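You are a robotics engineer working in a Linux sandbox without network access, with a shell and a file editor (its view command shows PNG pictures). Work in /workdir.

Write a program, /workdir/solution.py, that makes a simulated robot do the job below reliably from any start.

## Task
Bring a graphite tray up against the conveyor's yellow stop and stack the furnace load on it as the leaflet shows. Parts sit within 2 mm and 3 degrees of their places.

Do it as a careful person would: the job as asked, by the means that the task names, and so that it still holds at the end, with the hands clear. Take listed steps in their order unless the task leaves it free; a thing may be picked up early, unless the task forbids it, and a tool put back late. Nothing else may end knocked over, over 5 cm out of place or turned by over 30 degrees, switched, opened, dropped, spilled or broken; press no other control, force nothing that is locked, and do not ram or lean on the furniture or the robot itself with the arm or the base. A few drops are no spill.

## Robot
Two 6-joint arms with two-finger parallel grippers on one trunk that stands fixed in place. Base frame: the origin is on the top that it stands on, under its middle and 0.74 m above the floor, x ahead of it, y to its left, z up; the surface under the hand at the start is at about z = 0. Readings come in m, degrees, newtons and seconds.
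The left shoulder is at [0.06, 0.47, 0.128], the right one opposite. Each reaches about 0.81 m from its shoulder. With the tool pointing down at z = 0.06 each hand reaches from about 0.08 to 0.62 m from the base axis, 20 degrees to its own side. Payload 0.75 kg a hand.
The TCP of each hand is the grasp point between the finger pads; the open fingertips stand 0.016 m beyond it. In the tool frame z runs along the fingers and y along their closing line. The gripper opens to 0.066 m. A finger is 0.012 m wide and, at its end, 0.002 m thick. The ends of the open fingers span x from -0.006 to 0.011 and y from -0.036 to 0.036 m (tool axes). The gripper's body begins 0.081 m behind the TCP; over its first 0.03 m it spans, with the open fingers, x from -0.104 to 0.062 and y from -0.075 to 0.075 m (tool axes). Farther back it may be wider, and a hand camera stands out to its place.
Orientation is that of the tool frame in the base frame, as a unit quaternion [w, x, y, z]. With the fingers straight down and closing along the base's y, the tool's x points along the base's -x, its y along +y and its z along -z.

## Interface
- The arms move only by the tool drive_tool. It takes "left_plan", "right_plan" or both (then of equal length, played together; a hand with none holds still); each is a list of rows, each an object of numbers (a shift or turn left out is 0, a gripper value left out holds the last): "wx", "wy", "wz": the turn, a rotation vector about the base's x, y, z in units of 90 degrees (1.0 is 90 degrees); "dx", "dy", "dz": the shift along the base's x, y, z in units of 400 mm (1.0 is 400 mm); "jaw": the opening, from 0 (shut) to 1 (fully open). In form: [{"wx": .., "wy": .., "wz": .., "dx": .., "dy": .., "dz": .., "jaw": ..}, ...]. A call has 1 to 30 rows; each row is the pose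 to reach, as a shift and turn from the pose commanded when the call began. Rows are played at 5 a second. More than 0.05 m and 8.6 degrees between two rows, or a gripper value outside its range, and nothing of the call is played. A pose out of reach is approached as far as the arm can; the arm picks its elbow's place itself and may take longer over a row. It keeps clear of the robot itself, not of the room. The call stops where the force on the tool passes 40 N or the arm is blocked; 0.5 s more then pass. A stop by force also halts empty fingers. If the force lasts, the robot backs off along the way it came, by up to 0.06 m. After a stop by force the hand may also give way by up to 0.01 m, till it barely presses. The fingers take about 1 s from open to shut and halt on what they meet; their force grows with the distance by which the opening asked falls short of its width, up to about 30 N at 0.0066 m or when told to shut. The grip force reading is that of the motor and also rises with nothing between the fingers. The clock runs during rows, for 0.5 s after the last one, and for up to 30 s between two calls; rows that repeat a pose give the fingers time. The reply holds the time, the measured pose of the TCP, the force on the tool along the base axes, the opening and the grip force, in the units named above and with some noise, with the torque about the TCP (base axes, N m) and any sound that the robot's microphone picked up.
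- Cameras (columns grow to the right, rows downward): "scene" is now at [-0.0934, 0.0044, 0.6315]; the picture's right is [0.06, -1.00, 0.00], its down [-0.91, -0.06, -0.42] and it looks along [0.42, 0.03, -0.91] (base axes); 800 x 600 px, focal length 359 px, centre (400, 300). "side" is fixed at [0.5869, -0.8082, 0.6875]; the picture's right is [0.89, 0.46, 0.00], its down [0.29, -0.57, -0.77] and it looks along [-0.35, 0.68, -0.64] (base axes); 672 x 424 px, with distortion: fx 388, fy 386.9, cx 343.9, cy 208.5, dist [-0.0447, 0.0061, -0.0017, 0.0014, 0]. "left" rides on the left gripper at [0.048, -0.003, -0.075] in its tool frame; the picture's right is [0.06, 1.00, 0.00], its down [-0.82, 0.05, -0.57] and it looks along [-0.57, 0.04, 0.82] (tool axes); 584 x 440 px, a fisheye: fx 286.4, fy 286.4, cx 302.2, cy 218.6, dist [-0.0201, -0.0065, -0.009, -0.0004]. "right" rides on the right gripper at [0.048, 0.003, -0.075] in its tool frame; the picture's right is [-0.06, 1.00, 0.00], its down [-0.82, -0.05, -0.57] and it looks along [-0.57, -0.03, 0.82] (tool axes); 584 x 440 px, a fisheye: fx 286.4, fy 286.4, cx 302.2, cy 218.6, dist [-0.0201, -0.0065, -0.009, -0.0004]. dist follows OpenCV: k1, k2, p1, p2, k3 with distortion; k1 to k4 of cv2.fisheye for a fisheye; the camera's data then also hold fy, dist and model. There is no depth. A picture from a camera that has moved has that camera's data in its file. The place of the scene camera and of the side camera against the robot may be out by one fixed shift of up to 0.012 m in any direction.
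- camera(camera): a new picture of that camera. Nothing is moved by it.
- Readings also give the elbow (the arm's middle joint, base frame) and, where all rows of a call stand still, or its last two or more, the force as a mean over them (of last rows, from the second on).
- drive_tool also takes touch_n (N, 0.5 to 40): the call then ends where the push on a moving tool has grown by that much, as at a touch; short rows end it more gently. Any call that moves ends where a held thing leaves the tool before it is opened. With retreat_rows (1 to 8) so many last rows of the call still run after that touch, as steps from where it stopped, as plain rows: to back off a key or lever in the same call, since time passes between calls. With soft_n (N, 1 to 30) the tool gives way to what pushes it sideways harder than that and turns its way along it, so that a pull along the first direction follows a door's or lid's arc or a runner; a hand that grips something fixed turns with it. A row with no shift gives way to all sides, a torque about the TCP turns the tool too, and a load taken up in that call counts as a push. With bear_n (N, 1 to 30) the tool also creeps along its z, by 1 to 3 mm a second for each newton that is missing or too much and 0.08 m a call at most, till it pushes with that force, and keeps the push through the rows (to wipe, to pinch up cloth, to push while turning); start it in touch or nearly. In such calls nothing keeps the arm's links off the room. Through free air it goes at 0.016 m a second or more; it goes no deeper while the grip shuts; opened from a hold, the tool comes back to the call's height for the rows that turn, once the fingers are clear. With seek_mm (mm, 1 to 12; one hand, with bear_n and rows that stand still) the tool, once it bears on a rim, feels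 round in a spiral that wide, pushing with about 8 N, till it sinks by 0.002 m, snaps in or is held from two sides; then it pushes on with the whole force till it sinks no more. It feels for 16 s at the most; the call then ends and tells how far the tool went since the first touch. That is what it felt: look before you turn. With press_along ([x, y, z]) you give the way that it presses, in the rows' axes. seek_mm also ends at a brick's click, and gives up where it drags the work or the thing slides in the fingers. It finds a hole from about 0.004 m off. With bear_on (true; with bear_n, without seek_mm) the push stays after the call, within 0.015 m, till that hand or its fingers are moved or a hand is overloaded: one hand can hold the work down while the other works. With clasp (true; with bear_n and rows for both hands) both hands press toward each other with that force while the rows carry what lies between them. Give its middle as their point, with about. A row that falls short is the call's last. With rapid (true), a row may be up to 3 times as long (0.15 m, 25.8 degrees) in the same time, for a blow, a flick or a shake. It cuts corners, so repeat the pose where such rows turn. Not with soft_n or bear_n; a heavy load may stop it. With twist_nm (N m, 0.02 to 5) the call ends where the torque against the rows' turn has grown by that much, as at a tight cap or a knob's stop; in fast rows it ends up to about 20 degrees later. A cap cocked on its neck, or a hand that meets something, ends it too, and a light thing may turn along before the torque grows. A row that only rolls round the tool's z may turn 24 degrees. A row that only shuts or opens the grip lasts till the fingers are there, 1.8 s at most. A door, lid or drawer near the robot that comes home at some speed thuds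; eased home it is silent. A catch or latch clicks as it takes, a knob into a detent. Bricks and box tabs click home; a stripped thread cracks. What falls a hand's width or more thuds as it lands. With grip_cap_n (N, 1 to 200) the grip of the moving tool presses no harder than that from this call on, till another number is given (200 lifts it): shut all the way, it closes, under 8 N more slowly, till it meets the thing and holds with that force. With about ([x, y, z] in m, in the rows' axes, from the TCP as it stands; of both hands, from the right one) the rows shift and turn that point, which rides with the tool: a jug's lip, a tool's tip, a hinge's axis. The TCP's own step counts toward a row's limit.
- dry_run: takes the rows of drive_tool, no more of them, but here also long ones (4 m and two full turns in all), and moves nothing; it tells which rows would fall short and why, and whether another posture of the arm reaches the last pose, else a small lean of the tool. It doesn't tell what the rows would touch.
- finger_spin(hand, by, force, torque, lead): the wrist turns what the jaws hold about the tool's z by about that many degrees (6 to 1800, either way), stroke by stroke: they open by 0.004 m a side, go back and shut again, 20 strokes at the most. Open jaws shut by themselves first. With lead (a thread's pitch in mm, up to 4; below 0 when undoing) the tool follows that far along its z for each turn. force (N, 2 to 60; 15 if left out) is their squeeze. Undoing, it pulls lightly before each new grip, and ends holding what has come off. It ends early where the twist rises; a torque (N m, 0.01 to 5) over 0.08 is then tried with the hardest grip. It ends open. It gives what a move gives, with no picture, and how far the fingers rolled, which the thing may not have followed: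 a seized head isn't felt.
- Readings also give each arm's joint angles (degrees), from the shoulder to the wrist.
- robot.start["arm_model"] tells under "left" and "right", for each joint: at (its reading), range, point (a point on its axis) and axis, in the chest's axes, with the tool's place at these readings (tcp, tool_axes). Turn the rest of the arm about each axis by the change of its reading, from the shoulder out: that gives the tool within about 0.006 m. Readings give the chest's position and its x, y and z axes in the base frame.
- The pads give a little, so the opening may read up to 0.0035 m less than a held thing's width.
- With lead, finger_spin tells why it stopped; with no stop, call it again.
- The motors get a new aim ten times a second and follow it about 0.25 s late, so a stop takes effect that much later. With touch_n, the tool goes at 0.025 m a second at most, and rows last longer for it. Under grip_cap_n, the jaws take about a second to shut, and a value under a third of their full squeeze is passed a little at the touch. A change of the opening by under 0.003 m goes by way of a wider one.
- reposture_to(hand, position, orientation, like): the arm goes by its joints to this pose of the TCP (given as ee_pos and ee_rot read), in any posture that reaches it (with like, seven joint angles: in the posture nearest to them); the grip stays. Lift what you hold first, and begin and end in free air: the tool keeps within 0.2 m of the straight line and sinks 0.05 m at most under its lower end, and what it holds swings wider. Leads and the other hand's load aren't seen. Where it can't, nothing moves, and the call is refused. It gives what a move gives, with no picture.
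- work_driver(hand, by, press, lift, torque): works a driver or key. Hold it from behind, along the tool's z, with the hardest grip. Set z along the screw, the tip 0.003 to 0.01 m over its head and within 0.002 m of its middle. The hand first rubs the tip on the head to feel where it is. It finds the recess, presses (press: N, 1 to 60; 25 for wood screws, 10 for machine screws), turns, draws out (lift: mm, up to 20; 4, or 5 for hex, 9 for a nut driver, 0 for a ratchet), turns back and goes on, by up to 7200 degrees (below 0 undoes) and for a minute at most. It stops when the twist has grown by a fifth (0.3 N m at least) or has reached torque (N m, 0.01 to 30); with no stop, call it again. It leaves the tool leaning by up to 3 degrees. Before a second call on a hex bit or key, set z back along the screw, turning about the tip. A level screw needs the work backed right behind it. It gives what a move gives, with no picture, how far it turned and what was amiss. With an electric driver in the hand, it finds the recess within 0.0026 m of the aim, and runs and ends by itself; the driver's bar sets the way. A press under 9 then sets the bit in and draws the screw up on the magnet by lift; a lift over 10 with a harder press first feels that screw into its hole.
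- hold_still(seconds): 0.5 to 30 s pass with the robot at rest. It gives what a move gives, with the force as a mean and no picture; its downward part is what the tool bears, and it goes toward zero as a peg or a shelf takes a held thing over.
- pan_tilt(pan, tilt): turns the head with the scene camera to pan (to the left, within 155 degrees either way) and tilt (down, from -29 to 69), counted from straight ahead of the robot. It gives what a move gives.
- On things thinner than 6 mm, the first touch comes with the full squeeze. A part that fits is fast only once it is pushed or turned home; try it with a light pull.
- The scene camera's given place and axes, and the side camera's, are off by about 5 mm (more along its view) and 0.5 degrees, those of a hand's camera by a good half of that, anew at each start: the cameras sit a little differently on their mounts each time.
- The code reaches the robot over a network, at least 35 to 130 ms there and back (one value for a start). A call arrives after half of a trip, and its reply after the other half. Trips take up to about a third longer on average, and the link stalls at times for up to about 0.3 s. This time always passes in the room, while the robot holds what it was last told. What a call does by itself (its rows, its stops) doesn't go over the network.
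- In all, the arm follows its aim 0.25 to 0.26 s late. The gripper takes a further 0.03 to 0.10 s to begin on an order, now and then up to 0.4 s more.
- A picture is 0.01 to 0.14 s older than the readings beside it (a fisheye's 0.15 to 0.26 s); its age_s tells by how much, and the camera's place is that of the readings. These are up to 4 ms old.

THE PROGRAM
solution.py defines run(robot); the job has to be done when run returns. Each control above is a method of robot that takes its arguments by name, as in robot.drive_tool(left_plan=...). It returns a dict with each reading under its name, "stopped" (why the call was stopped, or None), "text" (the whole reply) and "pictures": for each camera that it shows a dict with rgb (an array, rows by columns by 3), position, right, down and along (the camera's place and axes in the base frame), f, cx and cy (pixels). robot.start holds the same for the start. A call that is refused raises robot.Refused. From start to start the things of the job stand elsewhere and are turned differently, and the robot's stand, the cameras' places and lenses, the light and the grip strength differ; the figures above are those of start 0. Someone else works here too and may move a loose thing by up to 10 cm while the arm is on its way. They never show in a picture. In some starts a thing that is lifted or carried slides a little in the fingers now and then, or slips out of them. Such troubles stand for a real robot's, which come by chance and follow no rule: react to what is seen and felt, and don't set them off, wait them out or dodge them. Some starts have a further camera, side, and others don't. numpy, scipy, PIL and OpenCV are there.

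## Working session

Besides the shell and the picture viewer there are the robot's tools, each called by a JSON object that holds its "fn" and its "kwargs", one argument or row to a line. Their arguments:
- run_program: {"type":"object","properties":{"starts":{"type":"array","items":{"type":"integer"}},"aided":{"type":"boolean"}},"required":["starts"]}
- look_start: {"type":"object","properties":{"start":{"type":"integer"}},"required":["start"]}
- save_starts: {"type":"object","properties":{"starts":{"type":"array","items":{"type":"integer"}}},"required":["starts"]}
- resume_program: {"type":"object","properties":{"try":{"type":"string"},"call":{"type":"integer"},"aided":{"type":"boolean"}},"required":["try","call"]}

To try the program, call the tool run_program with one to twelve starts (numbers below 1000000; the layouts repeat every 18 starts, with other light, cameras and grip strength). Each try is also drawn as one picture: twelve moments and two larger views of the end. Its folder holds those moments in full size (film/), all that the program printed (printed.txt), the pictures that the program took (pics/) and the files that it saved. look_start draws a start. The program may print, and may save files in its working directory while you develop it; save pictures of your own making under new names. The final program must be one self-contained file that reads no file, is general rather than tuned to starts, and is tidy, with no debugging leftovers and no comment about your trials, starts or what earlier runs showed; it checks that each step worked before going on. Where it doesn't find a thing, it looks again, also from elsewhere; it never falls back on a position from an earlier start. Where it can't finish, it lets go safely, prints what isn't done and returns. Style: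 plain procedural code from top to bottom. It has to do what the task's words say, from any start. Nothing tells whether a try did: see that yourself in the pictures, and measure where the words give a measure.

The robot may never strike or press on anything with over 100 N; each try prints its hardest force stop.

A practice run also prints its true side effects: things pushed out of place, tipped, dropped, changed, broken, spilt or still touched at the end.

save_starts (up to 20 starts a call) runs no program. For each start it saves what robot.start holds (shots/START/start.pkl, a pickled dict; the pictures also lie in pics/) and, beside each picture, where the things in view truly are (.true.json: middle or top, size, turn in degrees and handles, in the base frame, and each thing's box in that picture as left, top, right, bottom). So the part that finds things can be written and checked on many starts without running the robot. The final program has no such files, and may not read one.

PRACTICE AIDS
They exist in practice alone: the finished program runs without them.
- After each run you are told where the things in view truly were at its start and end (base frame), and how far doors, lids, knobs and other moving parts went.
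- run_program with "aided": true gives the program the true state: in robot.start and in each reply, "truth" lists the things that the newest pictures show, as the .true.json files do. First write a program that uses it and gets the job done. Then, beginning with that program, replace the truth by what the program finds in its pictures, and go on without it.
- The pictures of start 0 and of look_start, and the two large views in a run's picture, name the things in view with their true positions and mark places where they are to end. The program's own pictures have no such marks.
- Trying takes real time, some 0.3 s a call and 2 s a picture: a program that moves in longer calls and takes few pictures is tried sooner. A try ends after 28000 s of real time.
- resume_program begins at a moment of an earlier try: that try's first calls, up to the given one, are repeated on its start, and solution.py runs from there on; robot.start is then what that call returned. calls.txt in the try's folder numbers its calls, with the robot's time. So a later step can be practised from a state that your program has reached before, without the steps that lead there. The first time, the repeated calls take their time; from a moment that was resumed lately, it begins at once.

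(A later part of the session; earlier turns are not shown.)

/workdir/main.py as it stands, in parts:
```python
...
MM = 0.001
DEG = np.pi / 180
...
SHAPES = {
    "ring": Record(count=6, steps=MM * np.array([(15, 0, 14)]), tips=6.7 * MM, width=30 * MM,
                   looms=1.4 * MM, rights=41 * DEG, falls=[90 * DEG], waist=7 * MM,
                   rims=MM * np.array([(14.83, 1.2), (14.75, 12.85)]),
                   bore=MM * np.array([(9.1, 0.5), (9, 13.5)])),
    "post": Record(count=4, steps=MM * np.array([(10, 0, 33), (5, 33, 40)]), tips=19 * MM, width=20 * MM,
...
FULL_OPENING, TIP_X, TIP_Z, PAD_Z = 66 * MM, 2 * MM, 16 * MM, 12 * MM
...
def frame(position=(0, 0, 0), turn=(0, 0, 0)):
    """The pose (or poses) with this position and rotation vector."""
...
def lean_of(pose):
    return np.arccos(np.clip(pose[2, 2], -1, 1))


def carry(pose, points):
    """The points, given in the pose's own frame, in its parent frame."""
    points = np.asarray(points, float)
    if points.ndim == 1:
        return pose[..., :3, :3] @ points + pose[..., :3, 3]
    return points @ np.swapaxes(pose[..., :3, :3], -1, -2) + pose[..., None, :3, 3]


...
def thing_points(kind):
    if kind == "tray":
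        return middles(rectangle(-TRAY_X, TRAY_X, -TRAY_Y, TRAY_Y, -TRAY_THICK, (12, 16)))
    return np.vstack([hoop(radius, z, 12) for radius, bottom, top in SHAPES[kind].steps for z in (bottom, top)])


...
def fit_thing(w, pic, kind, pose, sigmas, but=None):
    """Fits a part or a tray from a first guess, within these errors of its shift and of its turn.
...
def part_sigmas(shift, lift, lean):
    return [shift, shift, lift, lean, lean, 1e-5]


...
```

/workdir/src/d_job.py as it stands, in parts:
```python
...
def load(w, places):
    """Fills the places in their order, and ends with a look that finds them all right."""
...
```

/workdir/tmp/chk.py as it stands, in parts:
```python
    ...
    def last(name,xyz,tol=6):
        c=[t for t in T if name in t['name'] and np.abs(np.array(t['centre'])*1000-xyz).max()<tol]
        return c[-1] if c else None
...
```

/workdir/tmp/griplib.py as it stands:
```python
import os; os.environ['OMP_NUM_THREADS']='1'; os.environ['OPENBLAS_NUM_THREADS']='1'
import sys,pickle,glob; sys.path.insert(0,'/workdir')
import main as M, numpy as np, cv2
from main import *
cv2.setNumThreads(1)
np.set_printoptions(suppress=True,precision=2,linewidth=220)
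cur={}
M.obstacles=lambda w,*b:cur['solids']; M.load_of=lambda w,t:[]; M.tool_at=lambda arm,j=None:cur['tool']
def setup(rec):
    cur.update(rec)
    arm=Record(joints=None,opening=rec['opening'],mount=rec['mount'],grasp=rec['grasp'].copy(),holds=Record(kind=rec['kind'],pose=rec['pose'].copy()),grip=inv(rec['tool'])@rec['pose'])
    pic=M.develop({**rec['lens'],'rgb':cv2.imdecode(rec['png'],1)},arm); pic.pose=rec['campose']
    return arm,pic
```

```bash
cd /workdir && cat > tmp/cands3.py <<'EOF'
from griplib import *
f=sys.argv[1]; out=[]; rng=np.random.default_rng(abs(hash(f[-7:]))%1000)
ot=M.track; last={}
def tr(*a):
    r=ot(*a); last['shown']=r[3][0]; return r
M.track=tr
def fit(pic,kind,pose,s):
    q=M.fit_thing(None,pic,kind,pose,s); q.shown=last['shown']; return q
sigmas=part_sigmas(2.5*MM,2.5*MM,4*DEG)
for rec in pickle.load(open(f,'rb')):
    arm,pic=setup(rec); part=arm.holds; tool=rec['tool']; pads=tool@frame((TIP_X,0,PAD_Z))
    slides=[pads@frame((x*MM,0,z*MM),(0,t*DEG,0))@inv(pads) for x,z,t in product((-5,0,5),(0,5),(-14,0,14))]
    def cands(pose,always):
        fits=[fit(pic,part.kind,pose,np.multiply(s,sigmas)) for s in (0.3,1)]
        if always or max(q.match for q in fits)<0.72: fits+=[fit(pic,part.kind,s@pose,sigmas) for s in slides]
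        return fits
    o={k:v for k,v in rec.items() if k not in('png','solids','lens')}
    o['fits']=cands(part.pose,False)
    ref=max(o['fits'][:2],key=lambda q:q.match)
    if ref.match>0.58 and rng.random()<0.4:
        k=rng.integers(3)
        x,z,t=[(rng.uniform(-5,5),rng.uniform(0,5),0),(0,0,rng.choice((-1,1))*rng.uniform(6,18)),(rng.uniform(-4,4),rng.uniform(0,5),rng.uniform(-14,14))][k]
        o['slid']=(x,z,t); o['start']=inv(pads@frame((x*MM,0,z*MM),(0,t*DEG,0))@inv(pads))@ref.pose
        o['fits2']=cands(o['start'],True)
    out.append(o)
pickle.dump(out,open(f.replace('grips/','cands/'),'wb'))
EOF
time (ls tmp/grips/*.pkl | xargs -P 2 -n 1 python3 tmp/cands3.py); sed -n '/\[40[5-9] /,/\[41[4] /p' runs/034_start101/log.txt | cut -c1-200
```

```text
[405 786s] settle 2 miss [0.81 0.51 1.29] bias [ 0.06 -0.99 -0.18  0.13 -0.04 -0.08]
[406 786s] photo right True off [ 0.2 -0.9  0.1] [0.87 0.61 0.75] [148  77 152] {1: (([ -0.42, 122.4 ,  52.74]), ([0.01, 0.04, 0.14]))}
[406 786s]   last look 0.86 0.86 [ 0.51  2.67 -0.81]
[407 788s]   descent goal q [ 65.  -60.4  80.5   1.6  70.9  -9.2] miss [-0.03  0.04 -0.26 -0.11  0.33  0.08] [ 0.59 -0.06  0.97] bias [ 0.06 -0.99 -0.18  0.13 -0.04 -0.08] F [1.5, 1.2, 2.5] 
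[408 789s] descend miss [ 0.78 -0.15  0.37] [-0.14 -0.05 -0.06] tilt 0
[409 790s] CLOSED post 18.8 grip [ 2.04  0.   35.26] [ 0. -0. -1.]
[411 793s] photo right True off [ 0.1 -1.3 -0.3] [0.91 0.   0.83] [145   0  80] {1: (([ -0.42, 122.6 ,  52.68]), ([-0.02,  0.05,  0.12]))}
[411 793s] inhand True [-2.95  0.52 43.66] [-3.45 -0.64] grasp [-2.95  0.52 43.16]
[412 795s] travel right [236.04 -80.57 128.14] q [ 65. -66.  81.   1.  73.  -1.] miss [ 0.26  0.33 -0.1  -0.08  0.19  0.04]
[413 795s] photo right True off [ 0.2 -0.9  0.6] [0.88 0.   0.79] [122   0  79] {1: (([ -0.13, 122.92,  52.75]), ([0.01, 0.04, 0.14]))}
[413 795s] inhand True [-0.88  0.39 36.11] [-0.99 -0.97] grasp [-0.88  0.39 35.61]
[415 801s] settle 2 miss [-0.17 -0.25 -0.8 ] bias [-0.08 -0.92 -0.47  0.18  0.02 -0.08]
[416 803s] LOWERED post [-0.46 -0.21 -0.25] lean [0.34 0.31] tool 1 F [-3.1, -4.9, 1.9]
[417 803s] photo right True off [ 0.1 -0.8  0. ] [0.79 0.   0.76] [84  0 90] {1: (([ -0.54, 122.87,  52.64]), ([-0.  ,  0.04,  0.14]))}
[417 803s] inhand True [-1.19  0.28 36.18] [-1. -1.] grasp [-0.88  0.39 35.61]
[421 808s] photo right True off [ 0.  -0.7  0. ] [0.89 0.66 0.81] [150  77 148] {1: (([ -0.37, 122.84,  52.8 ]), ([0.01, 0.02, 0.09]))}
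[421 808s]   sight post [ -66. -104.] pic 421 sight 1.00 match 0.90 lean 0.3  None
[421 808s] INSPECT
[422 810s] travel right [331.68  48.42 123.09] q [ 62. -41.  42.   2.  75.  -0.] miss [-0.14 -0.09  0.25  0.16  0.14 -0.05]
[423 810s] photo right True off [ 0.7  0.3 -0.8] [0.94 0.79 0.96 0.71] [189  77  35 120] {0: (([  0.55, 490.47,  52.82]), ([ 0.03,  0.01, -0.55])), 1: (([ -0.71, 123.32,  52.63]), ([0.02, 0.02, 0.06])
[423 810s]   sight ring [48. 58.] pic 423 sight 1.00 match 0.88 lean 0.7 T ([347, 88, 57], 0, 55.0)
[423 810s]   sight ring [-48.  58.] pic 423 sight 1.00 match 0.86 lean 0.8 T ([252, 87, 57], 0, 51.0)
[423 810s]   sight ring [48.  0.] pic 423 sight 1.00 match 0.86 lean 1.2  ([347, 29, 57], 0, -99.0)
[424 812s] travel right [334.41  -0.4  128.21] q [ 59. -45.  47.   2.  81.  -0.] miss [-0.19  0.63 -0.11 -0.04 -0.03  0.13]
[425 812s] photo right True off [ 0.6 -0.4 -0.5] [0.94 0.79 0.74] [208  77 139] {1: (([ -0.66, 122.06,  52.82]), ([-0.01,  0.03, -0.02]))}
[425 812s]   sight ring [48.  0.] pic 425 sight 1.00 match 0.84 lean 0.4 T ([347, 29, 57], 0, -99.0)
[425 812s]   sight ring [-48.   0.] pic 425 sight 1.00 match 0.90 lean 0.1 T ([252, 29, 57], 0, -128.0)
[425 812s]   sight ring [ 48. -58.] pic 425 sight 1.00 match 0.84 lean 0.4  ([347, -29, 57], 0, 116.0)
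[426 814s] travel right [338.23 -50.62 132.13] q [ 56. -49.  52.   2.  87.  -0.] miss [-0.1   0.59 -0.02  0.18 -0.19 -0.01]
[427 814s] photo right True off [ 0.4 -0.2 -0. ] [0.95 0.77 0.83] [252  77 111] {1: (([ -0.8 , 121.83,  52.72]), ([ 0.  ,  0.04, -0.02]))}
[427 814s]   sight ring [ 48. -58.] pic 427 sight 1.00 match 0.86 lean 0.6  ([347, -29, 57], 0, 116.0)
[428 817s] travel right [358.93 -63.35 128.21] q [ 51. -52.  59.   8.  79. -51.] miss [-0.08  0.61 -0.23  0.1   0.01  0.06]
[429 817s] photo right True off [ 0.6 -0.9  0.1] [0.94 0.76 0.78] [280  77 199] {1: (([ -0.77, 122.49,  52.66]), ([ 0.  ,  0.01, -0.13]))}
[429 817s]   sight ring [ 48. -58.] pic 429 sight 1.00 match 0.83 lean 0.7 T ([347, -29, 57], 0, 116.0)
[429 817s]   sight ring [-48. -58.] pic 427 sight 0.93 match 0.85 lean 1.5 T ([251, -30, 57], 0, -42.0)
[429 817s]   sight post [ 66. 104.] pic 423 sight 1.00 match 0.88 lean 1.1 T None
[430 820s] travel right [346.02  86.43 129.79] q [ 62. -36.  33.   2.  71.  -0.] miss [ 0.02  0.71 -1.16  0.19  0.74 -0.07]
[431 820s] photo right True off [ 1.1  0.2 -0.9] [0.93 0.77 0.93 0.79] [186  77  36 116] {0: (([  0.55, 490.43,  52.8 ]), ([ 0.04,  0.02, -0.56])), 1: (([ -0.95, 123.15,  52.65]), ([-0.02, -0.01, -0.0
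[431 820s]   sight post [ 66. 104.] pic 431 sight 1.00 match 0.92 lean 0.7 T None
[431 820s]   sight post [-66. 104.] pic 431 sight 1.00 match 0.89 lean 2.2 T ([234, 133, 70], 0, 45.0)
[431 820s]   sight post [  66. -104.] pic 425 sight 1.00 match 0.88 lean 0.4  ([365, -75, 70], 0, 25.0)
[431 820s]   sight post [  66. -104.] pic 427 sight 0.89 match 0.87 lean 0.7  ([365, -75, 70], 0, 25.0)
[431 820s]   sight post [  66. -104.] pic 429 sight 0.86 match 0.87 lean 0.6  ([365, -75, 70], 0, 25.0)
[432 824s] travel right [ 348.52 -101.99  141.2 ] q [ 51. -62.  72.   2.  73.  -0.] miss [ 0.07  0.45 -0.07 -0.18  0.08  0.04]
[433 824s] photo right True off [ 0.3 -0.3 -0.1] [0.94 0.78 0.8 ] [258  77  74] {1: (([ -0.76, 122.29,  52.62]), ([-0.03,  0.04, -0.04]))}
[433 824s]   sight post [  66. -104.] pic 433 sight 0.90 match 0.87 lean 0.8 T ([365, -75, 70], 0, 25.0)
[433 824s]   sight post [ -66. -104.] pic 433 sight 1.00 match 0.83 lean 0.4 T None
[433 824s] INSPECTED [True, True, True, True, True, True, True, True, True, True]
[433 824s]   OFF ring [48. 58.] done 0 0.66 4 [-0.3   0.59] [0. 0.] ([347, 88, 57], 0, 55.0)
[433 824s]   OFF ring [-48.  58.] done 0 0.59 4 [ 0.31 -0.5 ] [0. 0.] ([252, 87, 57], 0, 51.0)
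[433 824s]   OFF ring [48.  0.] done 0 0.63 7 [-0.47 -0.42] [0. 0.] ([347, 29, 57], 0, -99.0)
[433 824s]   OFF ring [-48.   0.] done 0 0.40 4 [0.27 0.3 ] [0. 0.] ([252, 29, 57], 0, -128.0)
[433 824s]   OFF ring [ 48. -58.] done 0 0.52 9 [-0.29 -0.43] [0. 0.] ([347, -29, 57], 0, 116.0)
[433 824s]   OFF ring [-48. -58.] done 0 0.35 4 [-0.09 -0.34] [0. 0.] ([251, -30, 57], 0, -42.0)
[433 824s]   OFF post [ 66. 104.] done 0 1.59 4 [0.38 1.55] [0. 0.] None
[433 824s]   OFF post [-66. 104.] done 0 0.57 3 [0.3  0.49] [0. 0.] ([234, 133, 70], 0, 45.0)
[433 824s]   OFF post [  66. -104.] done 0 0.35 9 [ 0.35 -0.02] [0. 0.] ([365, -75, 70], 0, 25.0)
[433 824s]   OFF post [ -66. -104.] done 1 0.42 2 [-0.14  0.39] [0. 0.] None
[433 824s] MAKE_ROOM
[433 824s] SQUARE_UP
[435 831s] travel right [304.32 -98.53 165.  ] q [ 43. -79. 100.  45.  46. 109.] miss [-0.05 -0.09 -0.15 -0.18  0.15  0.16]
[436 831s] photo right True off [1.  3.  1.4] [0.95 0.77 0.82] [236  77 106] {1: (([ -0.63, 122.23,  52.66]), ([ 0.02,  0.02, -0.07]))}
[436 831s] SIGHT [-0.63 -0.27 -0.34] [ 0.02  0.02 -0.07] tool [338.18 468.63 222.96] F [5.5, -0.8, 2.0] ([300, 29, 60], 0, -90.0)
[436 831s] STACK_TRAY
[437 833s] travel right [ 304.47 -158.53  155.  ] q [ 35. -85. 109.  49.  50.  99.] miss [-0.11 -0.27 -0.38 -0.37  0.4   0.21]
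[438 833s] photo right True off [1.1 2.7 1.3] [0.95 0.78 0.84] [236  77  98] {1: (([ -0.65, 122.45,  52.72]), ([ 0.  ,  0.03, -0.09]))}
[439 838s] travel left [303.44 405.69 124.26] q [ -6. -97. 118. -13.  69.  88.] miss [-0.14 -0.52 -0.07  0.06  0.    0.03]
[440 838s] photo left True off [ 0.2 -0.8 -0.4] [0.97 0.78 0.86] [187  76 216] {0: (([  0.57, 491.29,  52.65]), ([-0.04,  0.32, -0.43]))}
[442 843s] settle 1 miss [-0.62 -0.05  1.94] bias [ 0.07 -0.55 -0.55  0.14  0.11 -0.09]
[443 845s]   descent goal q [ -8.2 -91.9 123.4 -13.2  58.4  88.5] miss [ 0.3  -0.03 -0.04 -0.03  0.04  0.49] [0.48 1.16 0.3 ] bias [ 0.07 -0.55 -0.55  0.14  0.11 -0.09] F [0.4, 0.5, 2.2] 
[444 846s] descend miss [-0.2  -0.48  0.7 ] [ 0.04 -0.03 -0.1 ] tilt 10
[445 846s] photo left True off [-0.1 -0.7 -0.2] [0.95 0.83 0.8  0.97] [ 46  76 131  42] {0: (([  0.76, 490.79,  52.8 ]), ([-0.03,  0.28, -0.52])), 1: (([ -0.65, 122.4 ,  52.66]), ([-0.01,  0.05, -0.06
[446 848s] CLOSED tray 13.9 grip [ 3.11  0.   22.38] [-0.17  0.   -0.99]
[447 850s] guided [-2.56  2.33 -1.84] [0.45 0.33 0.48] bias [ 0.01 -0.44 -0.9  -0.18  0.14  0.33]
[448 854s] guided [ 0.21  1.37 -1.26] [0.29 0.35 0.13] bias [-0.07 -0.69 -0.84 -0.36  0.06  0.41]
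[450 865s] guided [-2.3  -0.39 -5.54] [ 0.43  0.46 -0.53] bias [ 0.04 -1.02 -1.02 -0.19  0.13  0.12]
[451 865s] photo right True off [-0.2  1.3  2. ] [0.95 0.79 0.94] [117  77 277] {0: (([ -1.9 , 123.63, 116.65]), ([ 0.33,  0.43, -0.62]))}
[451 865s] SIGHT [-1.27  1.4  26.97] [ 0.33  0.41 -0.55] tool [300.85  28.99 138.73] F [-5.0, 8.3, -7.3] ([298, 30, 124], 0, -91.0)
[452 867s] guided [-0.96 -1.37 -0.43] [ 0.23  0.19 -0.24] bias [ 0.14 -1.31 -0.6  -0.16 -0.22  0.07]
[453 867s] photo right True off [-0.2  1.2  2.2] [0.96 0.78 0.93] [106  77 271] {0: (([ -1.27, 120.59, 109.26]), ([ 0.35,  0.32, -0.29]))}
[453 867s] SIGHT [-0.65 -1.64 19.58] [ 0.35  0.3  -0.22] tool [301.21  26.18 131.34] F [1.2, -0.1, -3.1] ([298, 27, 116], 0, -90.0)
[454 870s] settle 1 miss [ 0.39  0.2  -0.08] bias [ 0.12 -1.21 -0.79 -0.16  0.03 -0.01]
[455 872s] LOWERED tray [0.03 0.01 0.96] lean [-0.53  0.43] tool 10 F [-5.5, 9.1, 1.9]
[456 872s] photo right True off [-0.1  0.9  2.5] [0.91 0.78 0.93] [169  77 285] {0: (([ -0.86, 122.18,  91.17]), ([ 0.11,  0.25, -0.02]))}
[456 872s] SIGHT [-0.23 -0.04  1.49] [0.11 0.23 0.06] tool [301.76  28.02 112.7 ] F [-5.5, 9.1, 1.9] ([299, 29, 98], 0, -90.0)
[460 877s] photo right True off [0.2 0.7 2.5] [0.89 0.79 0.92] [168  77 288] {0: (([ -0.56, 121.79,  91.37]), ([0.18, 0.34, 0.04]))}
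[461 877s] photo left True off [0.5 0.2 0.6] [0.99 0.8  0.88] [ 31  76 204] {0: (([ -0.95, 121.81,  91.08]), ([0.09, 0.28, 0.12]))}
[461 877s] TRAY SET [ -0.88 121.81  91.12] [0.09 0.28 0.11] ([299, 28, 98], 0, -90.0)
[462 877s] photo right True off [0.4 0.6 2.4] [0.89 0.79 0.92] [170  77 288] {0: (([ -0.53, 121.78,  91.5 ]), ([0.27, 0.37, 0.05]))}
[462 877s] SIGHT [-0.53 -0.72  1.5 ] [0.27 0.37 0.05] tool [304.47  36.7  153.93] F [1.3, -0.4, -3.3] ([299, 28, 98], 0, -90.0)
[462 877s] GAUGE True [-0.55 -0.7   0.09 -0.43] lower [-0.63 -0.27]
[462 877s] PICK left bush(120,95,9 lean 0 to -117) ([116, 93, 11], 0, -33.0)
[463 884s] travel right [ 339.9 -470.   220. ] q [ -2. -94.  96.   3.  89.  -1.] miss [ 0.17 -0.75  0.1  -0.09  0.21  0.27]
[464 887s] travel left [120.57  92.82  74.9 ] q [-80. -69.  95.  -2.  64.  -5.] miss [ 0.08  0.6  -0.74  0.04  0.44  0.08]
[465 887s] photo left True off [ 1.3 -0.1  0. ] [0.99 0.78 0.62] [78 76 21] {}
[465 887s] parts 16 bbbbbb
[468 894s] settle 2 miss [-0.36  0.51 -1.55] bias [ 0.13 -0.98 -0.15  0.07  0.03  0.07]
[469 894s] photo left False off  [0.99 0.84] [22 76] {}
[469 894s]   last look 1.00 0.87 [-0.22 -0.18 -0.03]
[470 897s]   descent goal q [-80.5 -63.6  98.1  -2.3  55.9  -4.8] miss [-0.16  0.02 -0.14  0.09  0.25  0.17] [-0.85 -0.14  0.47] bias [ 0.13 -0.98 -0.15  0.07  0.03  0.07] F [0.0, -0.2, 1.7] 
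[471 898s] descend miss [-1.07 -0.24  0.37] [-0.02 -0.06 -0.4 ] tilt 0
[472 899s] CLOSED bush 18.2 grip [ 1.32  0.   25.97] [ 0.  0. -1.]
[474 902s] photo left False off  [0.99 0.   0.84] [29  0 24] {}
[474 902s] inhand True [ 1.73  0.02 26.43] [-1.62 -0.  ] grasp [ 1.32  0.   25.97]
[475 907s] travel left [351.43  85.73 149.92] q [-52. -54.  59.  -2.  85.   1.] miss [-0.02  0.26  0.06  0.11 -0.14  0.22]
[476 907s] photo left True off [-0.3  0.5  1.9] [0.86 0.   0.91] [ 65   0 187] {0: (([ -0.52, 121.7 ,  91.43]), ([0.25, 0.39, 0.07]))}
[476 907s] inhand True [ 1.37 -0.04 26.82] [-1.61  0.47] grasp [ 1.32  0.   25.97]
[480 918s] settle 4 miss [-0.05  0.54  0.5 ] bias [ 0.15 -0.79 -0.69  0.08  0.29  0.18]
[481 920s] LOWERED bush [-0.68  0.2  -0.55] lean [ 0.52 -0.43] tool 1 F [-2.3, 3.2, 7.4]
[482 920s] photo left True off [-0.8  0.5  0.6] [0.66 0.   0.88] [ 55   0 167] {0: (([ -1.4 , 121.79,  91.31]), ([ 0.25,  0.43, -0.22]))}
[482 920s] inhand True [ 1.36  0.11 26.41] [ 0.37 -0.49] grasp [ 1.32  0.   25.97]
[486 925s] photo left True off [-0.3  0.6  0.8] [0.89 0.81 0.87] [ 84  76 221] {0: (([ -0.76, 121.73,  91.49]), ([ 0.25,  0.37, -0.05]))}
[486 925s]   sight bush [48. 58.] pic 486 sight 0.95 match 0.88 lean 1.0  ([346, 88, 99], 0, -12.0)
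[486 925s] PICK right bush(605,-333,10 lean 0 to -176) ([600, -331, 11], 0, -100.0)
[487 930s] travel left [339.9 470.  220. ] q [  0. -94.  96.  -2.  89.   1.] miss [-0.03 -0.42 -0.11  0.29  0.33 -0.15]
[488 934s] travel right [ 586.09 -338.22   72.56] q [ 13. -51.  71.   3.  51.  -2.] miss [-0.1   0.05  0.1   0.2   0.2  -0.26]
[489 934s] photo right False off  [0.  0.8] [ 0 77] {}
[489 934s] parts 16 bbbbb
[491 938s] settle 1 miss [0.55 0.61 1.82] bias [ 0.01 -0.86 -0.49 -0.16 -0.07 -0.02]
[492 938s] photo right False off  [0.   0.79] [ 0 77] {}
[492 938s]   last look 1.00 0.69 [ 0.28 -0.2   0.26]
[493 941s]   descent goal q [ 13.3 -44.6  68.7   3.   47.2  -1.5] miss [ 0.2   0.22 -0.45 -0.42  0.38  0.16] [0.55 1.07 0.07] bias [ 0.01 -0.86 -0.49 -0.16 -0.07 -0.02] F [-7.4, -1.5, 1.4] 
[494 942s] descend miss [1.14 1.7  0.98] [-0.18 -0.14  0.13] tilt 20
[495 943s] CLOSED bush 18.2 grip [ 8.78  0.   25.75] [-0.34 -0.   -0.94]
[497 946s] photo right False off  [0. 0.] [0 0] {}
[497 946s] inhand True [ 8.4   0.02 25.96] [-18.62  -0.18] grasp [ 8.78  0.   25.75]
[499 954s] travel right [254.35  85.7  151.32] q [ 70. -43.  42.   1.  73.   4.] miss [-0.21  0.42 -0.65 -0.35  0.46  0.08]
[500 954s] photo right True off [ 1.1 -0.2  0.1] [0.94 0.   0.85] [ 40   0 183] {0: (([ -0.48, 121.23,  91.39]), ([ 0.22,  0.37, -0.26]))}
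[500 954s] inhand True [ 8.44 -0.04 25.89] [-18.64  -0.2 ] grasp [ 8.78  0.   25.75]
[504 965s] settle 4 miss [-0.49 -0.14  2.04] bias [ 0.06 -0.97 -0.53  0.06  0.04 -0.06]
[505 967s] LOWERED bush [ 0.19 -0.52 -0.59] lean [0.47 0.03] tool 19 F [-3.5, -9.5, 4.0]
[506 967s] photo right True off [ 1.1 -0.2  0.2] [0.88 0.   0.88] [ 35   0 152] {0: (([ -0.38, 121.49,  91.33]), ([ 0.16,  0.39, -0.23]))}
[506 967s] inhand True [ 8.21  0.12 26.31] [-18.19  -0.39] grasp [ 8.78  0.   25.75]
[510 972s] photo right True off [0.9 0.1 0. ] [0.86 0.69 0.86] [ 75  77 204] {0: (([ -0.43, 121.59,  91.35]), ([ 0.17,  0.37, -0.26]))}
[510 972s]   sight bush [-48.  58.] pic 510 sight 1.00 match 0.76 lean 1.7 T ([252, 87, 99], 0, -46.0)
[510 972s] PICK right bush(327,-324,12 lean 0 to 172) ([322, -324, 11], 0, -79.0)
[511 978s] travel right [ 315.17 -331.26   75.68] q [ 27. -93. 126.   3.  44.  -3.] miss [ 0.3  -0.06 -0.67 -0.22  0.12  0.34]
[512 978s] photo right False off  [0.   0.79] [ 0 77] {}
[512 978s] parts 16 bbbb
[514 982s] settle 1 miss [ 0.07 -0.29  0.52] bias [-0.1  -0.81 -0.21  0.21  0.06 -0.21]
[515 982s] photo right False off  [0.   0.81] [ 0 77] {}
[515 982s]   last look 1.00 0.73 [ 0.99  0.43 -0.31]
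[516 984s]   descent goal q [ 27.2 -83.9 127.5   3.6  32.6  -3.3] miss [ 0.13  0.13 -0.07  0.12  0.07 -0.04] [-0.42  0.8  -0.46] bias [-0.1  -0.81 -0.21  0.21  0.06 -0.21] F [-0.9, -0.3, 3.3] 
[516 984s] descend miss [-0.42  0.8   1.04] [0.01 0.16 0.09] tilt 15
[517 986s] CLOSED bush 18.3 grip [ 6.15  0.   26.43] [-0.25  0.   -0.97]
[519 988s] photo right False off  [0. 0.] [0 0] {}
[519 988s] inhand True [ 5.85 -0.12 27.06] [-14.46   0.33] grasp [ 6.15  0.   26.43]
[520 993s] travel right [350.67  27.04 150.75] q [ 59. -43.  40.   3.  79.  -1.] miss [-0.18 -0.1   0.91  0.26 -0.39 -0.17]
[521 993s] photo right True off [ 2.3 -0.2  0.1] [0.99 0.   0.9 ] [ 48   0 191] {0: (([  1.26, 122.13,  91.44]), ([0.19, 0.33, 0.03]))}
[521 993s] inhand True [ 5.91 -0.13 27.  ] [-14.41   0.59] grasp [ 6.15  0.   26.43]
[524 1002s] settle 3 miss [-0.35  0.35 -2.23] bias [-0.07 -0.99 -0.76  0.06  0.11 -0.12]
[525 1004s] LOWERED bush [-0.25  0.26 -0.08] lean [0.11 0.56] tool 14 F [-2.6, -5.9, 2.9]
[526 1004s] photo right True off [ 2.1  0.  -0.1] [0.   0.   0.88] [  0   0 156] {0: (([  1.1 , 122.24,  91.41]), ([ 0.2 ,  0.34, -0.02]))}
[526 1004s] inhand True [ 5.87 -0.15 26.99] [-14.33   0.61] grasp [ 6.15  0.   26.43]
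[530 1009s] photo right True off [ 2.4  0.3 -0.2] [0.8  0.8  0.87] [ 77  77 241] {0: (([  1.51, 122.19,  91.51]), ([0.16, 0.28, 0.28]))}
[530 1009s]   sight bush [48.  0.] pic 530 sight 1.00 match 0.84 lean 1.4 T ([347, 29, 99], 0, -48.0)
[530 1009s] PICK right bush(447,-377,11 lean 0 to 139) ([441, -377, 11], 0, 94.0)
[531 1014s] travel right [ 438.42 -379.25   75.93] q [ 12. -73. 102.   3.  52.  -3.] miss [ 0.1  -0.29 -0.42  0.16  0.51 -0.07]
[532 1014s] photo right False off  [0.   0.78] [ 0 77] {}
[532 1014s] parts 16 bbb
[535 1022s] settle 2 miss [0.11 0.6  0.64] bias [-0.05 -0.75 -0.37  0.16 -0.02  0.04]
[536 1022s] photo right False off  [0.  0.8] [ 0 77] {}
[536 1022s]   last look 1.00 0.76 [ 0.17 -0.37  1.1 ]
[537 1024s]   descent goal q [ 12.3 -66.6 103.5   3.2  44.4  -2.7] miss [ 0.26  0.03 -0.13 -0.22  0.05  0.11] [0.3  1.4  0.38] bias [-0.05 -0.75 -0.37  0.16 -0.02  0.04] F [0.7, 0.5, 2.6] 
[538 1026s] descend miss [0.11 1.39 0.06] [-0.15  0.03  0.29] tilt 10
[539 1027s] CLOSED bush 18.5 grip [ 4.93  0.   25.98] [-0.17  0.   -0.99]
[541 1030s] photo right False off  [0. 0.] [0 0] {}
[541 1030s] inhand True [ 4.41 -0.1  25.9 ] [-9.21  0.48] grasp [ 4.93  0.   25.98]
[542 1036s] travel right [257.19  28.54 149.99] q [ 67. -49.  50.   2.  81.  -0.] miss [ 0.15 -0.09  0.39  0.03 -0.21  0.26]
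[543 1036s] photo right True off [ 1.7 -0.3  0.9] [0.49 0.   0.91] [ 61   0 158] {0: (([  0.71, 122.45,  91.47]), ([0.19, 0.35, 0.26]))}
[543 1036s] inhand True [ 4.48 -0.08 26.08] [-9.38  0.63] grasp [ 4.93  0.   25.98]
[547 1048s] settle 4 miss [ 0.18 -0.29 -0.43] bias [-0.01 -0.89 -0.6   0.13  0.09 -0.06]
[548 1050s] LOWERED bush [ 0.28 -0.14 -0.43] lean [0.64 0.18] tool 9 F [-2.8, -6.2, 3.2]
[549 1050s] photo right True off [0.6 0.  0.6] [0.9  0.   0.88] [ 39   0 129] {0: (([  0.09, 122.78,  91.47]), ([0.17, 0.38, 0.05]))}
[549 1050s] inhand True [ 4.22 -0.07 26.09] [-8.61  0.59] grasp [ 4.93  0.   25.98]
[553 1054s] photo right True off [1.3 0.3 0.2] [0.78 0.6  0.91] [ 83  77 207] {0: (([  0.39, 122.68,  91.42]), ([0.15, 0.36, 0.06]))}
[553 1054s]   sight bush [-48.   0.] pic 553 sight 1.00 match 0.80 lean 0.7  ([252, 29, 99], 0, 145.0)
[553 1054s] PICK right bush(257,-315,10 lean 0 to -130) ([249, -316, 11], 0, -99.0)
[554 1059s] travel right [ 255.   -317.22   75.92] q [ 36. -96. 126.   3.  55.  -8.] miss [-0.04 -0.74 -0.11  0.37 -0.15 -0.41]
[555 1059s] photo right True off [-0.6  0.7  0.4] [0.89 0.79 0.82] [73 77 27] {}
[555 1059s] parts 16 bb
[557 1063s] settle 1 miss [ 0.51  0.69 -0.06] bias [-0.04 -0.61 -0.38 -0.06  0.09  0.11]
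[558 1063s] photo right False off  [0.94 0.81] [ 8 77] {}
[558 1063s]   last look 1.00 0.83 [ 0.19 -0.    0.9 ]
[559 1066s]   descent goal q [ 36.9 -88.1 131.    3.1  43.3  -8.2] miss [ 0.08  0.06 -0.51  0.17  0.61 -0.08] [0.57 1.45 1.68] bias [-0.04 -0.61 -0.38 -0.06  0.09  0.11] F [1.0, 1.3, 2.0] 
[560 1067s] descend miss [-0.62  0.68 -0.16] [-0.17  0.38 -0.03] tilt 5
[561 1068s] CLOSED bush 18.4 grip [ 2.66  0.   25.92] [-0.08  0.   -1.  ]
[563 1071s] photo right False off  [0.88 0.  ] [13  0] {}
[563 1071s] inhand True [ 2.91 -0.04 24.39] [-3.45  0.14] grasp [ 2.91 -0.04 23.49]
[564 1075s] travel right [353.19 -27.4  147.45] q [ 56. -45.  43.   2.  89.   4.] miss [-0.07  0.41  0.3  -0.27 -0.15 -0.11]
[565 1075s] photo right True off [-0.  -1.1  0.3] [0.95 0.   0.9 ] [ 57   0 186] {0: (([ -0.37, 121.69,  91.44]), ([ 0.14,  0.36, -0.1 ]))}
[565 1075s] inhand True [ 3.13 -0.16 24.13] [-3.8   0.22] grasp [ 2.91 -0.04 23.49]
[566 1078s] settle 1 miss [ 0.15  0.21 -0.34] bias [-0.01 -0.99 -0.36  0.12  0.01  0.02]
[567 1080s] LOWERED bush [ 0.31 -0.17  0.37] lean [ 0.65 -0.12] tool 4 F [-1.4, -2.5, 5.0]
[568 1080s] photo right True off [-0.7 -1.1  0.1] [0.78 0.   0.85] [ 52   0 143] {0: (([ -1.2 , 121.5 ,  91.31]), ([0.13, 0.43, 0.03]))}
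[568 1080s] inhand True [ 3.08 -0.3  24.12] [-3.56  1.1 ] grasp [ 2.91 -0.04 23.49]
[572 1086s] photo right True off [-0.4 -0.7 -1.3] [0.93 0.77 0.88] [ 74  77 214] {0: (([ -0.77, 121.67,  91.5 ]), ([0.1 , 0.37, 0.05]))}
[572 1086s]   sight bush [ 48. -58.] pic 572 sight 1.00 match 0.84 lean 1.4  ([348, -29, 99], 0, -92.0)
[572 1086s] PICK right bush(429,-193,12 lean 0 to 166) ([423, -193, 11], 0, 147.0)
[573 1089s] travel right [ 430.63 -191.92   77.34] q [ 36. -55.  73.   2.  72.   7.] miss [ 0.28 -0.33  0.39  0.02 -0.12 -0.01]
[574 1089s] photo right False off  [0.89 0.78] [17 77] {}
[574 1089s] parts 16 b
[577 1096s] settle 2 miss [ 0.25 -0.54  0.32] bias [-0.   -0.96 -0.31  0.14 -0.   -0.05]
[578 1096s] photo right False off  [0.94 0.8 ] [ 4 77] {}
[578 1096s]   last look 1.00 0.84 [ 0.23 -0.01  0.7 ]
[579 1099s]   descent goal q [ 36.  -50.8  77.4   2.1  64.5   6.8] miss [ 0.17 -0.18  0.12  0.2  -0.15 -0.07] [-1.13  1.65  0.88] bias [-0.   -0.96 -0.31  0.14 -0.   -0.05] F [2.4, 1.0, 2.8] 
[580 1100s] descend miss [-2.49  0.73 -2.57] [-0.21  0.41  0.27] tilt 0
[581 1101s] CLOSED bush 18.9 grip [-0.04  0.   23.92] [ 0.01  0.   -1.  ]
[583 1104s] photo right False off  [0.84 0.  ] [10  0] {}
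[583 1104s] inhand True [ 0.16 -0.03 22.12] [ 1.35 -0.2 ] grasp [ 0.16 -0.03 21.22]
[584 1108s] travel right [255.33 -29.24 145.7 ] q [ 65. -53.  57.   2.  88.  -2.] miss [ 0.24 -0.01  0.36 -0.01  0.09  0.11]
[585 1108s] photo right True off [ 0.5 -1.3  0.9] [0.97 0.   0.89] [ 93   0 204] {0: (([ -0.25, 121.79,  91.38]), ([ 0.11,  0.35, -0.04]))}
[585 1108s] inhand True [ 0.42 -0.04 21.9 ] [0.92 0.41] grasp [ 0.16 -0.03 21.22]
[589 1120s] settle 4 miss [-0.31  0.27  1.07] bias [-0.   -0.94 -0.59  0.1   0.24  0.04]
[590 1122s] LOWERED bush [-0.56  0.2   0.44] lean [0.26 0.11] tool 1 F [-1.2, -2.6, 7.6]
[591 1122s] photo right True off [ 0.2 -1.4  0.7] [0.89 0.   0.88] [ 75   0 176] {0: (([ -0.33, 121.75,  91.42]), ([ 0.08,  0.36, -0.12]))}
[591 1122s] inhand True [-0.09  0.19 21.95] [ 2.43 -0.03] grasp [ 0.16 -0.03 21.22]
[595 1127s] photo right True off [ 0.3 -1.2  0.6] [0.97 0.68 0.87] [100  77 286] {0: (([ -0.35, 121.77,  91.39]), ([ 0.05,  0.37, -0.07]))}
[595 1127s]   sight bush [-48. -58.] pic 595 sight 0.95 match 0.86 lean 0.5  ([251, -29, 99], 0, -177.0)
[597 1135s] travel right [ 304.57 -158.12  155.  ] q [ 35. -85. 109.  49.  50.  99.] miss [-0.15 -0.29 -0.24  0.22  0.45  0.02]
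[598 1135s] photo right True off [0.7 2.1 1.2] [0.87 0.78 0.91] [171  77 288] {0: (([ -0.6 , 121.65,  92.5 ]), ([ 0.65,  0.06, -0.12]))}
[598 1135s] SIGHT [-0.6  -0.85  2.5 ] [ 0.65  0.06 -0.12] tool [338.02 471.18 222.63] F [6.0, -0.3, 1.5] ([299, 29, 98], 0, -90.0)
[598 1135s] GAUGE True [-0.6  -0.81  0.04 -0.54] lower [-0.63 -0.27]
[598 1135s] INSPECT
[600 1143s] travel right [331.3   47.47 167.45] q [ 62. -40.  32.   2.  84.   0.] miss [ 0.14 -0.19  0.29 -0.12  0.19  0.4 ]
[601 1143s] photo right True off [ 0.3  0.5 -0.1] [0.78 0.77 0.79] [147  77 268] {0: (([ -0.76, 122.27,  91.31]), ([ 0.3 ,  0.09, -0.02]))}
[601 1143s]   sight bush [48. 58.] pic 601 sight 0.82 match 0.92 lean 0.8 T ([346, 88, 99], 0, -12.0)
[602 1146s] travel right [353.61  35.38 160.87] q [ 54. -44.  42.  16.  75. -39.] miss [ 0.06  0.46 -0.11 -0.14  0.13  0.44]
[603 1146s] photo right True off [0.4 1.1 0.9] [0.88 0.79 0.79] [ 85  77 259] {0: (([ -1.39, 123.47,  92.28]), ([0.53, 0.06, 0.05]))}
[603 1146s]   sight bush [48. 58.] pic 603 sight 1.00 match 0.81 lean 1.3 T ([346, 88, 99], 0, -12.0)
[603 1146s]   sight bush [-48.  58.] pic 601 sight 1.00 match 0.87 lean 1.3 T ([252, 87, 99], 0, -46.0)
[603 1146s]   sight bush [48.  0.] pic 601 sight 1.00 match 0.85 lean 1.2  ([347, 29, 99], 0, -48.0)
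[603 1146s]   sight bush [48.  0.] pic 603 sight 1.00 match 0.83 lean 1.7  ([347, 29, 99], 0, -48.0)
[604 1148s] travel right [329.01  -7.63 166.57] q [ 59. -54.  55.   2.  74.   0.] miss [ 0.25  0.53 -0.55 -0.03  0.46  0.23]
[605 1148s] photo right True off [-0.8 -0.2 -0.4] [0.69 0.76 0.8 ] [138  77 304] {0: (([ -1.69, 121.87,  91.19]), ([ 0.35,  0.15, -0.14]))}
[605 1148s]   sight bush [48.  0.] pic 605 sight 0.95 match 0.88 lean 1.8 T ([347, 29, 99], 0, -48.0)
[605 1148s]   sight bush [-48.   0.] pic 603 sight 1.00 match 0.90 lean 1.6 T ([252, 29, 99], 0, 145.0)
[605 1148s]   sight bush [-48.   0.] pic 605 sight 1.00 match 0.89 lean 1.2 T ([252, 29, 99], 0, 145.0)
[605 1148s]   sight bush [ 48. -58.] pic 605 sight 1.00 match 0.84 lean 0.8  ([348, -29, 99], 0, -92.0)
[606 1151s] travel right [331.77 -58.49 170.92] q [ 56. -57.  59.   2.  81.   0.] miss [ 0.04  0.58 -0.45  0.19  0.49 -0.05]
[607 1151s] photo right True off [ 0.2 -0.8  0.3] [0.9  0.74 0.84] [177  77 267] {0: (([ -0.54, 121.96,  92.08]), ([0.39, 0.11, 0.02]))}
[607 1151s]   sight bush [ 48. -58.] pic 607 sight 1.00 match 0.87 lean 1.9 T ([348, -29, 99], 0, -92.0)
[607 1151s]   sight bush [-48. -58.] pic 607 sight 1.00 match 0.83 lean 0.7 T ([251, -29, 99], 0, -177.0)
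[607 1151s] INSPECTED [True, True, True, True, True, True]
[607 1151s]   OFF bush [48. 58.] done 0 1.60 3 [-1.12  0.95] [-0.48 -0.91  0.08 -0.58] ([346, 88, 99], 0, -12.0)
[607 1151s]   OFF bush [-48.  58.] done 0 0.82 2 [ 0.52 -0.05] [-0.48 -0.72  0.08 -0.51] ([252, 87, 99], 0, -46.0)
[607 1151s]   OFF bush [48.  0.] done 0 0.88 4 [-0.12  0.4 ] [-0.6  -0.91  0.04 -0.58] ([347, 29, 99], 0, -48.0)
[607 1151s]   OFF bush [-48.   0.] done 0 0.73 3 [0.2 0.1] [-0.6  -0.72  0.04 -0.5 ] ([252, 29, 99], 0, 145.0)
[607 1151s]   OFF bush [ 48. -58.] done 0 0.85 3 [0.83 0.36] [-0.72 -0.91 -0.01 -0.57] ([348, -29, 99], 0, -92.0)
[607 1151s]   OFF bush [-48. -58.] done 0 1.24 2 [-0.44  0.27] [-0.72 -0.71 -0.01 -0.5 ] ([251, -29, 99], 0, -177.0)
[609 1159s] travel right [ 304.76 -158.02  155.  ] q [ 35. -85. 109.  48.  50.  99.] miss [-0.08 -0.23 -0.11  0.08  0.1  -0.48]
[610 1159s] photo right True off [0.8 1.8 1.6] [0.88 0.78 0.9 ] [171  77 283] {0: (([ -0.66, 121.68,  92.44]), ([ 0.66,  0.04, -0.11]))}
[610 1159s] SIGHT [-0.66 -0.82  2.44] [ 0.66  0.04 -0.11] tool [337.83 471.29 222.63] F [6.0, -0.3, 1.5] ([299, 29, 98], 0, -90.0)
[610 1159s] GAUGE True [-0.67 -0.79 -0.03 -0.51] lower [-0.63 -0.27]
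[611 1160s] travel left [339.9 470.  220. ] q [  0. -94.  96.  -2.  89.   1.] miss [-0.05 -0.34  0.7  -0.05  0.   -0.14]
[612 1165s] travel right [ 339.9 -470.   220. ] q [ -2. -94.  96.   3.  89.  -1.] miss [ 0.09 -0.62  0.13 -0.02  0.1   0.5 ]
The load is stacked against the stop.
real	1m36.690s
user	2m58.919s
sys	0m5.852s
```

```bash
cd /workdir && cat > tmp/cands4.py <<'EOF'
from griplib import *
R=sum((pickle.load(open(f,'rb')) for f in sorted(glob.glob('tmp/cands/*.pkl'))),[])
def dist(kind,a,b): c=thing_points(kind); return norm(carry(a,c)-carry(b,c),axis=1).mean()*1e3
def side(r,a,b):  # error across the line of sight at the foot, and in lean
    s=b[:3,3]-r['campose'][:3,3]; s/=norm(s); e=a[:3,3]-b[:3,3]
    return norm(e-s*(e@s))*1e3, np.degrees(np.arccos(min(1,a[:3,2]@b[:3,2])))
def choose(r,fits,start,gate,floor,b,c):
    n=len(fits) if max(f.match for f in fits[:2])<gate else 2
    S=max(f.shown for f in fits[:n])
    return max(range(n),key=lambda i:fits[i].match*fits[i].shown/max(fits[i].shown,floor*S)-b*dist(r['kind'],fits[i].pose,start)-c*(i>1))
for r in R:
    r['ref']=max(r['fits'][:2],key=lambda q:q.match)
    r['good']=r['truth'] is not None and abs(np.degrees(lean_of(r['pose']))-r['truth']['tilt'])<3.5 and abs(np.degrees(lean_of(r['ref'].pose))-r['truth']['tilt'])<3.5
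A=[r for r in R if r['good']]; B=[r for r in A if 'slid' in r]; print(len(A),len(B))
import functools
for r in A:
    r['d']=[dist(r['kind'],f.pose,r['pose']) for f in r['fits']]; r['e']=np.array([side(r,f.pose,r['ref'].pose) for f in r['fits']])
    if 'slid' in r: r['d2']=[dist(r['kind'],f.pose,r['start']) for f in r['fits2']]; r['e2']=np.array([side(r,f.pose,r['ref'].pose) for f in r['fits2']])
def ch(fits,d,gate,floor,b,c):
    n=len(fits) if max(f.match for f in fits[:2])<gate else 2
    S=max(f.shown for f in fits[:n])
    return max(range(n),key=lambda i:fits[i].match*fits[i].shown/max(fits[i].shown,floor*S)-b*d[i]-c*(i>1))
bad=lambda e:e[0]>1.6 or e[1]>6
for gate in (0.66,0.72):
  for floor in (0,0.8,0.9,1):
    for b,c in ((0.015,0),(0.015,0.03),(0.015,0.06),(0.008,0.06),(0.025,0),(0.008,0.09)):
        a=[r for r in A if bad(r['e'][ch(r['fits'],r['d'],gate,floor,b,c)])]
        s=[r for r in B if bad(r['e2'][ch(r['fits2'],r['d2'],gate,floor,b,c)])]
        print(gate,floor,b,c,'false',len(a),'missed slides',len(s),{k:sum(r['kind']==k for r in s) for k in SHAPES})
EOF
python3 tmp/cands4.py
```

```text
1184 463
0.66 0 0.015 0 false 23 missed slides 17 {'ring': 3, 'post': 3, 'bush': 11}
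0.66 0 0.015 0.03 false 17 missed slides 18 {'ring': 3, 'post': 3, 'bush': 12}
0.66 0 0.015 0.06 false 13 missed slides 20 {'ring': 3, 'post': 4, 'bush': 13}
0.66 0 0.008 0.06 false 16 missed slides 19 {'ring': 3, 'post': 3, 'bush': 13}
0.66 0 0.025 0 false 15 missed slides 18 {'ring': 3, 'post': 3, 'bush': 12}
0.66 0 0.008 0.09 false 10 missed slides 22 {'ring': 4, 'post': 4, 'bush': 14}
0.66 0.8 0.015 0 false 5 missed slides 21 {'ring': 3, 'post': 4, 'bush': 14}
0.66 0.8 0.015 0.03 false 1 missed slides 21 {'ring': 3, 'post': 4, 'bush': 14}
0.66 0.8 0.015 0.06 false 1 missed slides 21 {'ring': 3, 'post': 4, 'bush': 14}
0.66 0.8 0.008 0.06 false 1 missed slides 23 {'ring': 3, 'post': 3, 'bush': 17}
0.66 0.8 0.025 0 false 1 missed slides 24 {'ring': 4, 'post': 4, 'bush': 16}
0.66 0.8 0.008 0.09 false 0 missed slides 25 {'ring': 4, 'post': 3, 'bush': 18}
0.66 0.9 0.015 0 false 6 missed slides 24 {'ring': 4, 'post': 4, 'bush': 16}
0.66 0.9 0.015 0.03 false 3 missed slides 23 {'ring': 4, 'post': 4, 'bush': 15}
0.66 0.9 0.015 0.06 false 2 missed slides 24 {'ring': 4, 'post': 5, 'bush': 15}
0.66 0.9 0.008 0.06 false 2 missed slides 21 {'ring': 3, 'post': 2, 'bush': 16}
0.66 0.9 0.025 0 false 3 missed slides 24 {'ring': 3, 'post': 4, 'bush': 17}
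0.66 0.9 0.008 0.09 false 1 missed slides 26 {'ring': 5, 'post': 3, 'bush': 18}
0.66 1 0.015 0 false 6 missed slides 27 {'ring': 4, 'post': 4, 'bush': 19}
0.66 1 0.015 0.03 false 4 missed slides 26 {'ring': 4, 'post': 4, 'bush': 18}
0.66 1 0.015 0.06 false 1 missed slides 28 {'ring': 4, 'post': 4, 'bush': 20}
0.66 1 0.008 0.06 false 2 missed slides 29 {'ring': 5, 'post': 4, 'bush': 20}
0.66 1 0.025 0 false 5 missed slides 29 {'ring': 4, 'post': 4, 'bush': 21}
0.66 1 0.008 0.09 false 0 missed slides 34 {'ring': 6, 'post': 6, 'bush': 22}
0.72 0 0.015 0 false 37 missed slides 14 {'ring': 2, 'post': 2, 'bush': 10}
0.72 0 0.015 0.03 false 28 missed slides 16 {'ring': 2, 'post': 3, 'bush': 11}
0.72 0 0.015 0.06 false 21 missed slides 18 {'ring': 2, 'post': 4, 'bush': 12}
0.72 0 0.008 0.06 false 28 missed slides 17 {'ring': 2, 'post': 3, 'bush': 12}
0.72 0 0.025 0 false 25 missed slides 15 {'ring': 2, 'post': 2, 'bush': 11}
0.72 0 0.008 0.09 false 19 missed slides 20 {'ring': 3, 'post': 4, 'bush': 13}
0.72 0.8 0.015 0 false 11 missed slides 17 {'ring': 2, 'post': 3, 'bush': 12}
0.72 0.8 0.015 0.03 false 3 missed slides 15 {'ring': 2, 'post': 3, 'bush': 10}
0.72 0.8 0.015 0.06 false 1 missed slides 17 {'ring': 2, 'post': 3, 'bush': 12}
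0.72 0.8 0.008 0.06 false 2 missed slides 19 {'ring': 2, 'post': 2, 'bush': 15}
0.72 0.8 0.025 0 false 5 missed slides 19 {'ring': 3, 'post': 3, 'bush': 13}
0.72 0.8 0.008 0.09 false 0 missed slides 21 {'ring': 3, 'post': 2, 'bush': 16}
0.72 0.9 0.015 0 false 12 missed slides 21 {'ring': 3, 'post': 3, 'bush': 15}
0.72 0.9 0.015 0.03 false 6 missed slides 18 {'ring': 3, 'post': 3, 'bush': 12}
0.72 0.9 0.015 0.06 false 2 missed slides 20 {'ring': 3, 'post': 4, 'bush': 13}
0.72 0.9 0.008 0.06 false 2 missed slides 17 {'ring': 2, 'post': 1, 'bush': 14}
0.72 0.9 0.025 0 false 8 missed slides 20 {'ring': 2, 'post': 3, 'bush': 15}
0.72 0.9 0.008 0.09 false 1 missed slides 24 {'ring': 4, 'post': 3, 'bush': 17}
0.72 1 0.015 0 false 12 missed slides 23 {'ring': 3, 'post': 3, 'bush': 17}
0.72 1 0.015 0.03 false 7 missed slides 22 {'ring': 3, 'post': 3, 'bush': 16}
0.72 1 0.015 0.06 false 1 missed slides 24 {'ring': 3, 'post': 3, 'bush': 18}
0.72 1 0.008 0.06 false 2 missed slides 25 {'ring': 4, 'post': 3, 'bush': 18}
0.72 1 0.025 0 false 11 missed slides 25 {'ring': 3, 'post': 3, 'bush': 19}
0.72 1 0.008 0.09 false 0 missed slides 32 {'ring': 5, 'post': 6, 'bush': 21}/workdir/tmp/cands4.py:22: RuntimeWarning: invalid value encountered in scalar divide
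  return max(range(n),key=lambda i:fits[i].match*fits[i].shown/max(fits[i].shown,floor*S)-b*d[i]-c*(i>1))
```

```bash
cd /workdir && cat > tmp/verify2.py <<'EOF'
import glob,re,sys,numpy as np
np.set_printoptions(suppress=True,precision=2,linewidth=200)
num=lambda s:np.array([float(x) for x in re.findall(r'-?\d+\.?\d*',s)])
A=[]
for f in sorted(sum((glob.glob(f'runs/{n}_*/log.txt') for n in sys.argv[1:]),[])):
    last={}; rings={}
    for l in open(f):
        if '  OFF' in l and 'None' not in l:
            b=re.findall(r'\[([^\[\]]*)\]',l); seat=num(b[1]); t=num(b[4])[:2]-seat-(300,29.4); t[1]-=50*round(t[1]/50)
            if 'bush' in l: last[tuple(seat)]=np.r_[seat,num(b[2]),num(b[3]),t]
            elif 'ring' in l: rings[tuple(seat)]=t-num(b[2])
    v=np.array(list(last.values())); low=np.mean(list(rings.values()),0)   # true lower tray from its rings
    up=(v[:,8:10]-v[:,2:4]).mean(0)                                        # true upper tray from its bushes
    A.append(np.r_[low,up,v[:,4:6].mean(0),v[:,6:8].mean(0)])
A=np.array(A); low,up,C,B=A[:,:2],A[:,2:4],A[:,4:6],A[:,6:8]
print('true lower',low.mean(0),low.std(0),'true upper',up.mean(0),up.std(0),'true B',(up-low).mean(0),(up-low).std(0))
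print('C - true C',(C-up).mean(0),(C-up).std(0)); print('B - true B',(B-(up-low)).mean(0),(B-(up-low)).std(0))
print('mid - true B',((B+C)/2-(up-low)).mean(0),((B+C)/2-(up-low)).std(0)); print('drift - true lower',(C-B-low).mean(0),(C-B-low).std(0))
print(np.c_[up-low,B].T)
EOF
python3 tmp/verify2.py 034 035
```

```text
true lower [-0.23 -0.01] [0.72 0.33] true upper [-0.47 -0.15] [0.64 0.46] true B [-0.24 -0.14] [0.74 0.44]
C - true C [0.2  0.33] [0.29 0.33]
B - true B [-0.05  0.28] [0.66 0.36]
mid - true B [-0.04  0.3 ] [0.66 0.42]
drift - true lower [0.25 0.05] [0.61 0.21]
[[-0.16 -0.07 -0.23 -0.81 -0.68 -0.61 -0.25 -0.67  2.31 -0.19  0.04  0.54 -0.11 -1.07 -0.05 -0.41 -0.29 -1.79 -0.24  0.94 -0.42 -0.57 -0.19 -0.76]
 [ 0.07 -0.3  -0.46  0.34  0.13 -0.74  0.63 -0.34 -0.96  0.13  0.41 -0.78 -0.12  0.05  0.63 -0.18 -0.82  0.16 -0.2   0.25  0.16 -0.68 -0.4  -0.29]
 [-0.06  0.04 -0.15 -0.6  -0.83 -0.4  -0.42 -0.6  -0.17  0.19 -0.18 -0.27  0.03 -0.33  0.46 -0.67 -0.23 -1.1  -0.32 -0.4  -0.02 -0.27 -0.14 -0.52]
 [ 0.12 -0.54 -0.21  0.15  0.57  0.25  1.    0.16 -0.43 -0.34  0.82 -0.49  0.22  0.01  0.36  0.39 -0.76  0.41  0.54  1.21  0.41 -0.26 -0.21  0.14]]
```

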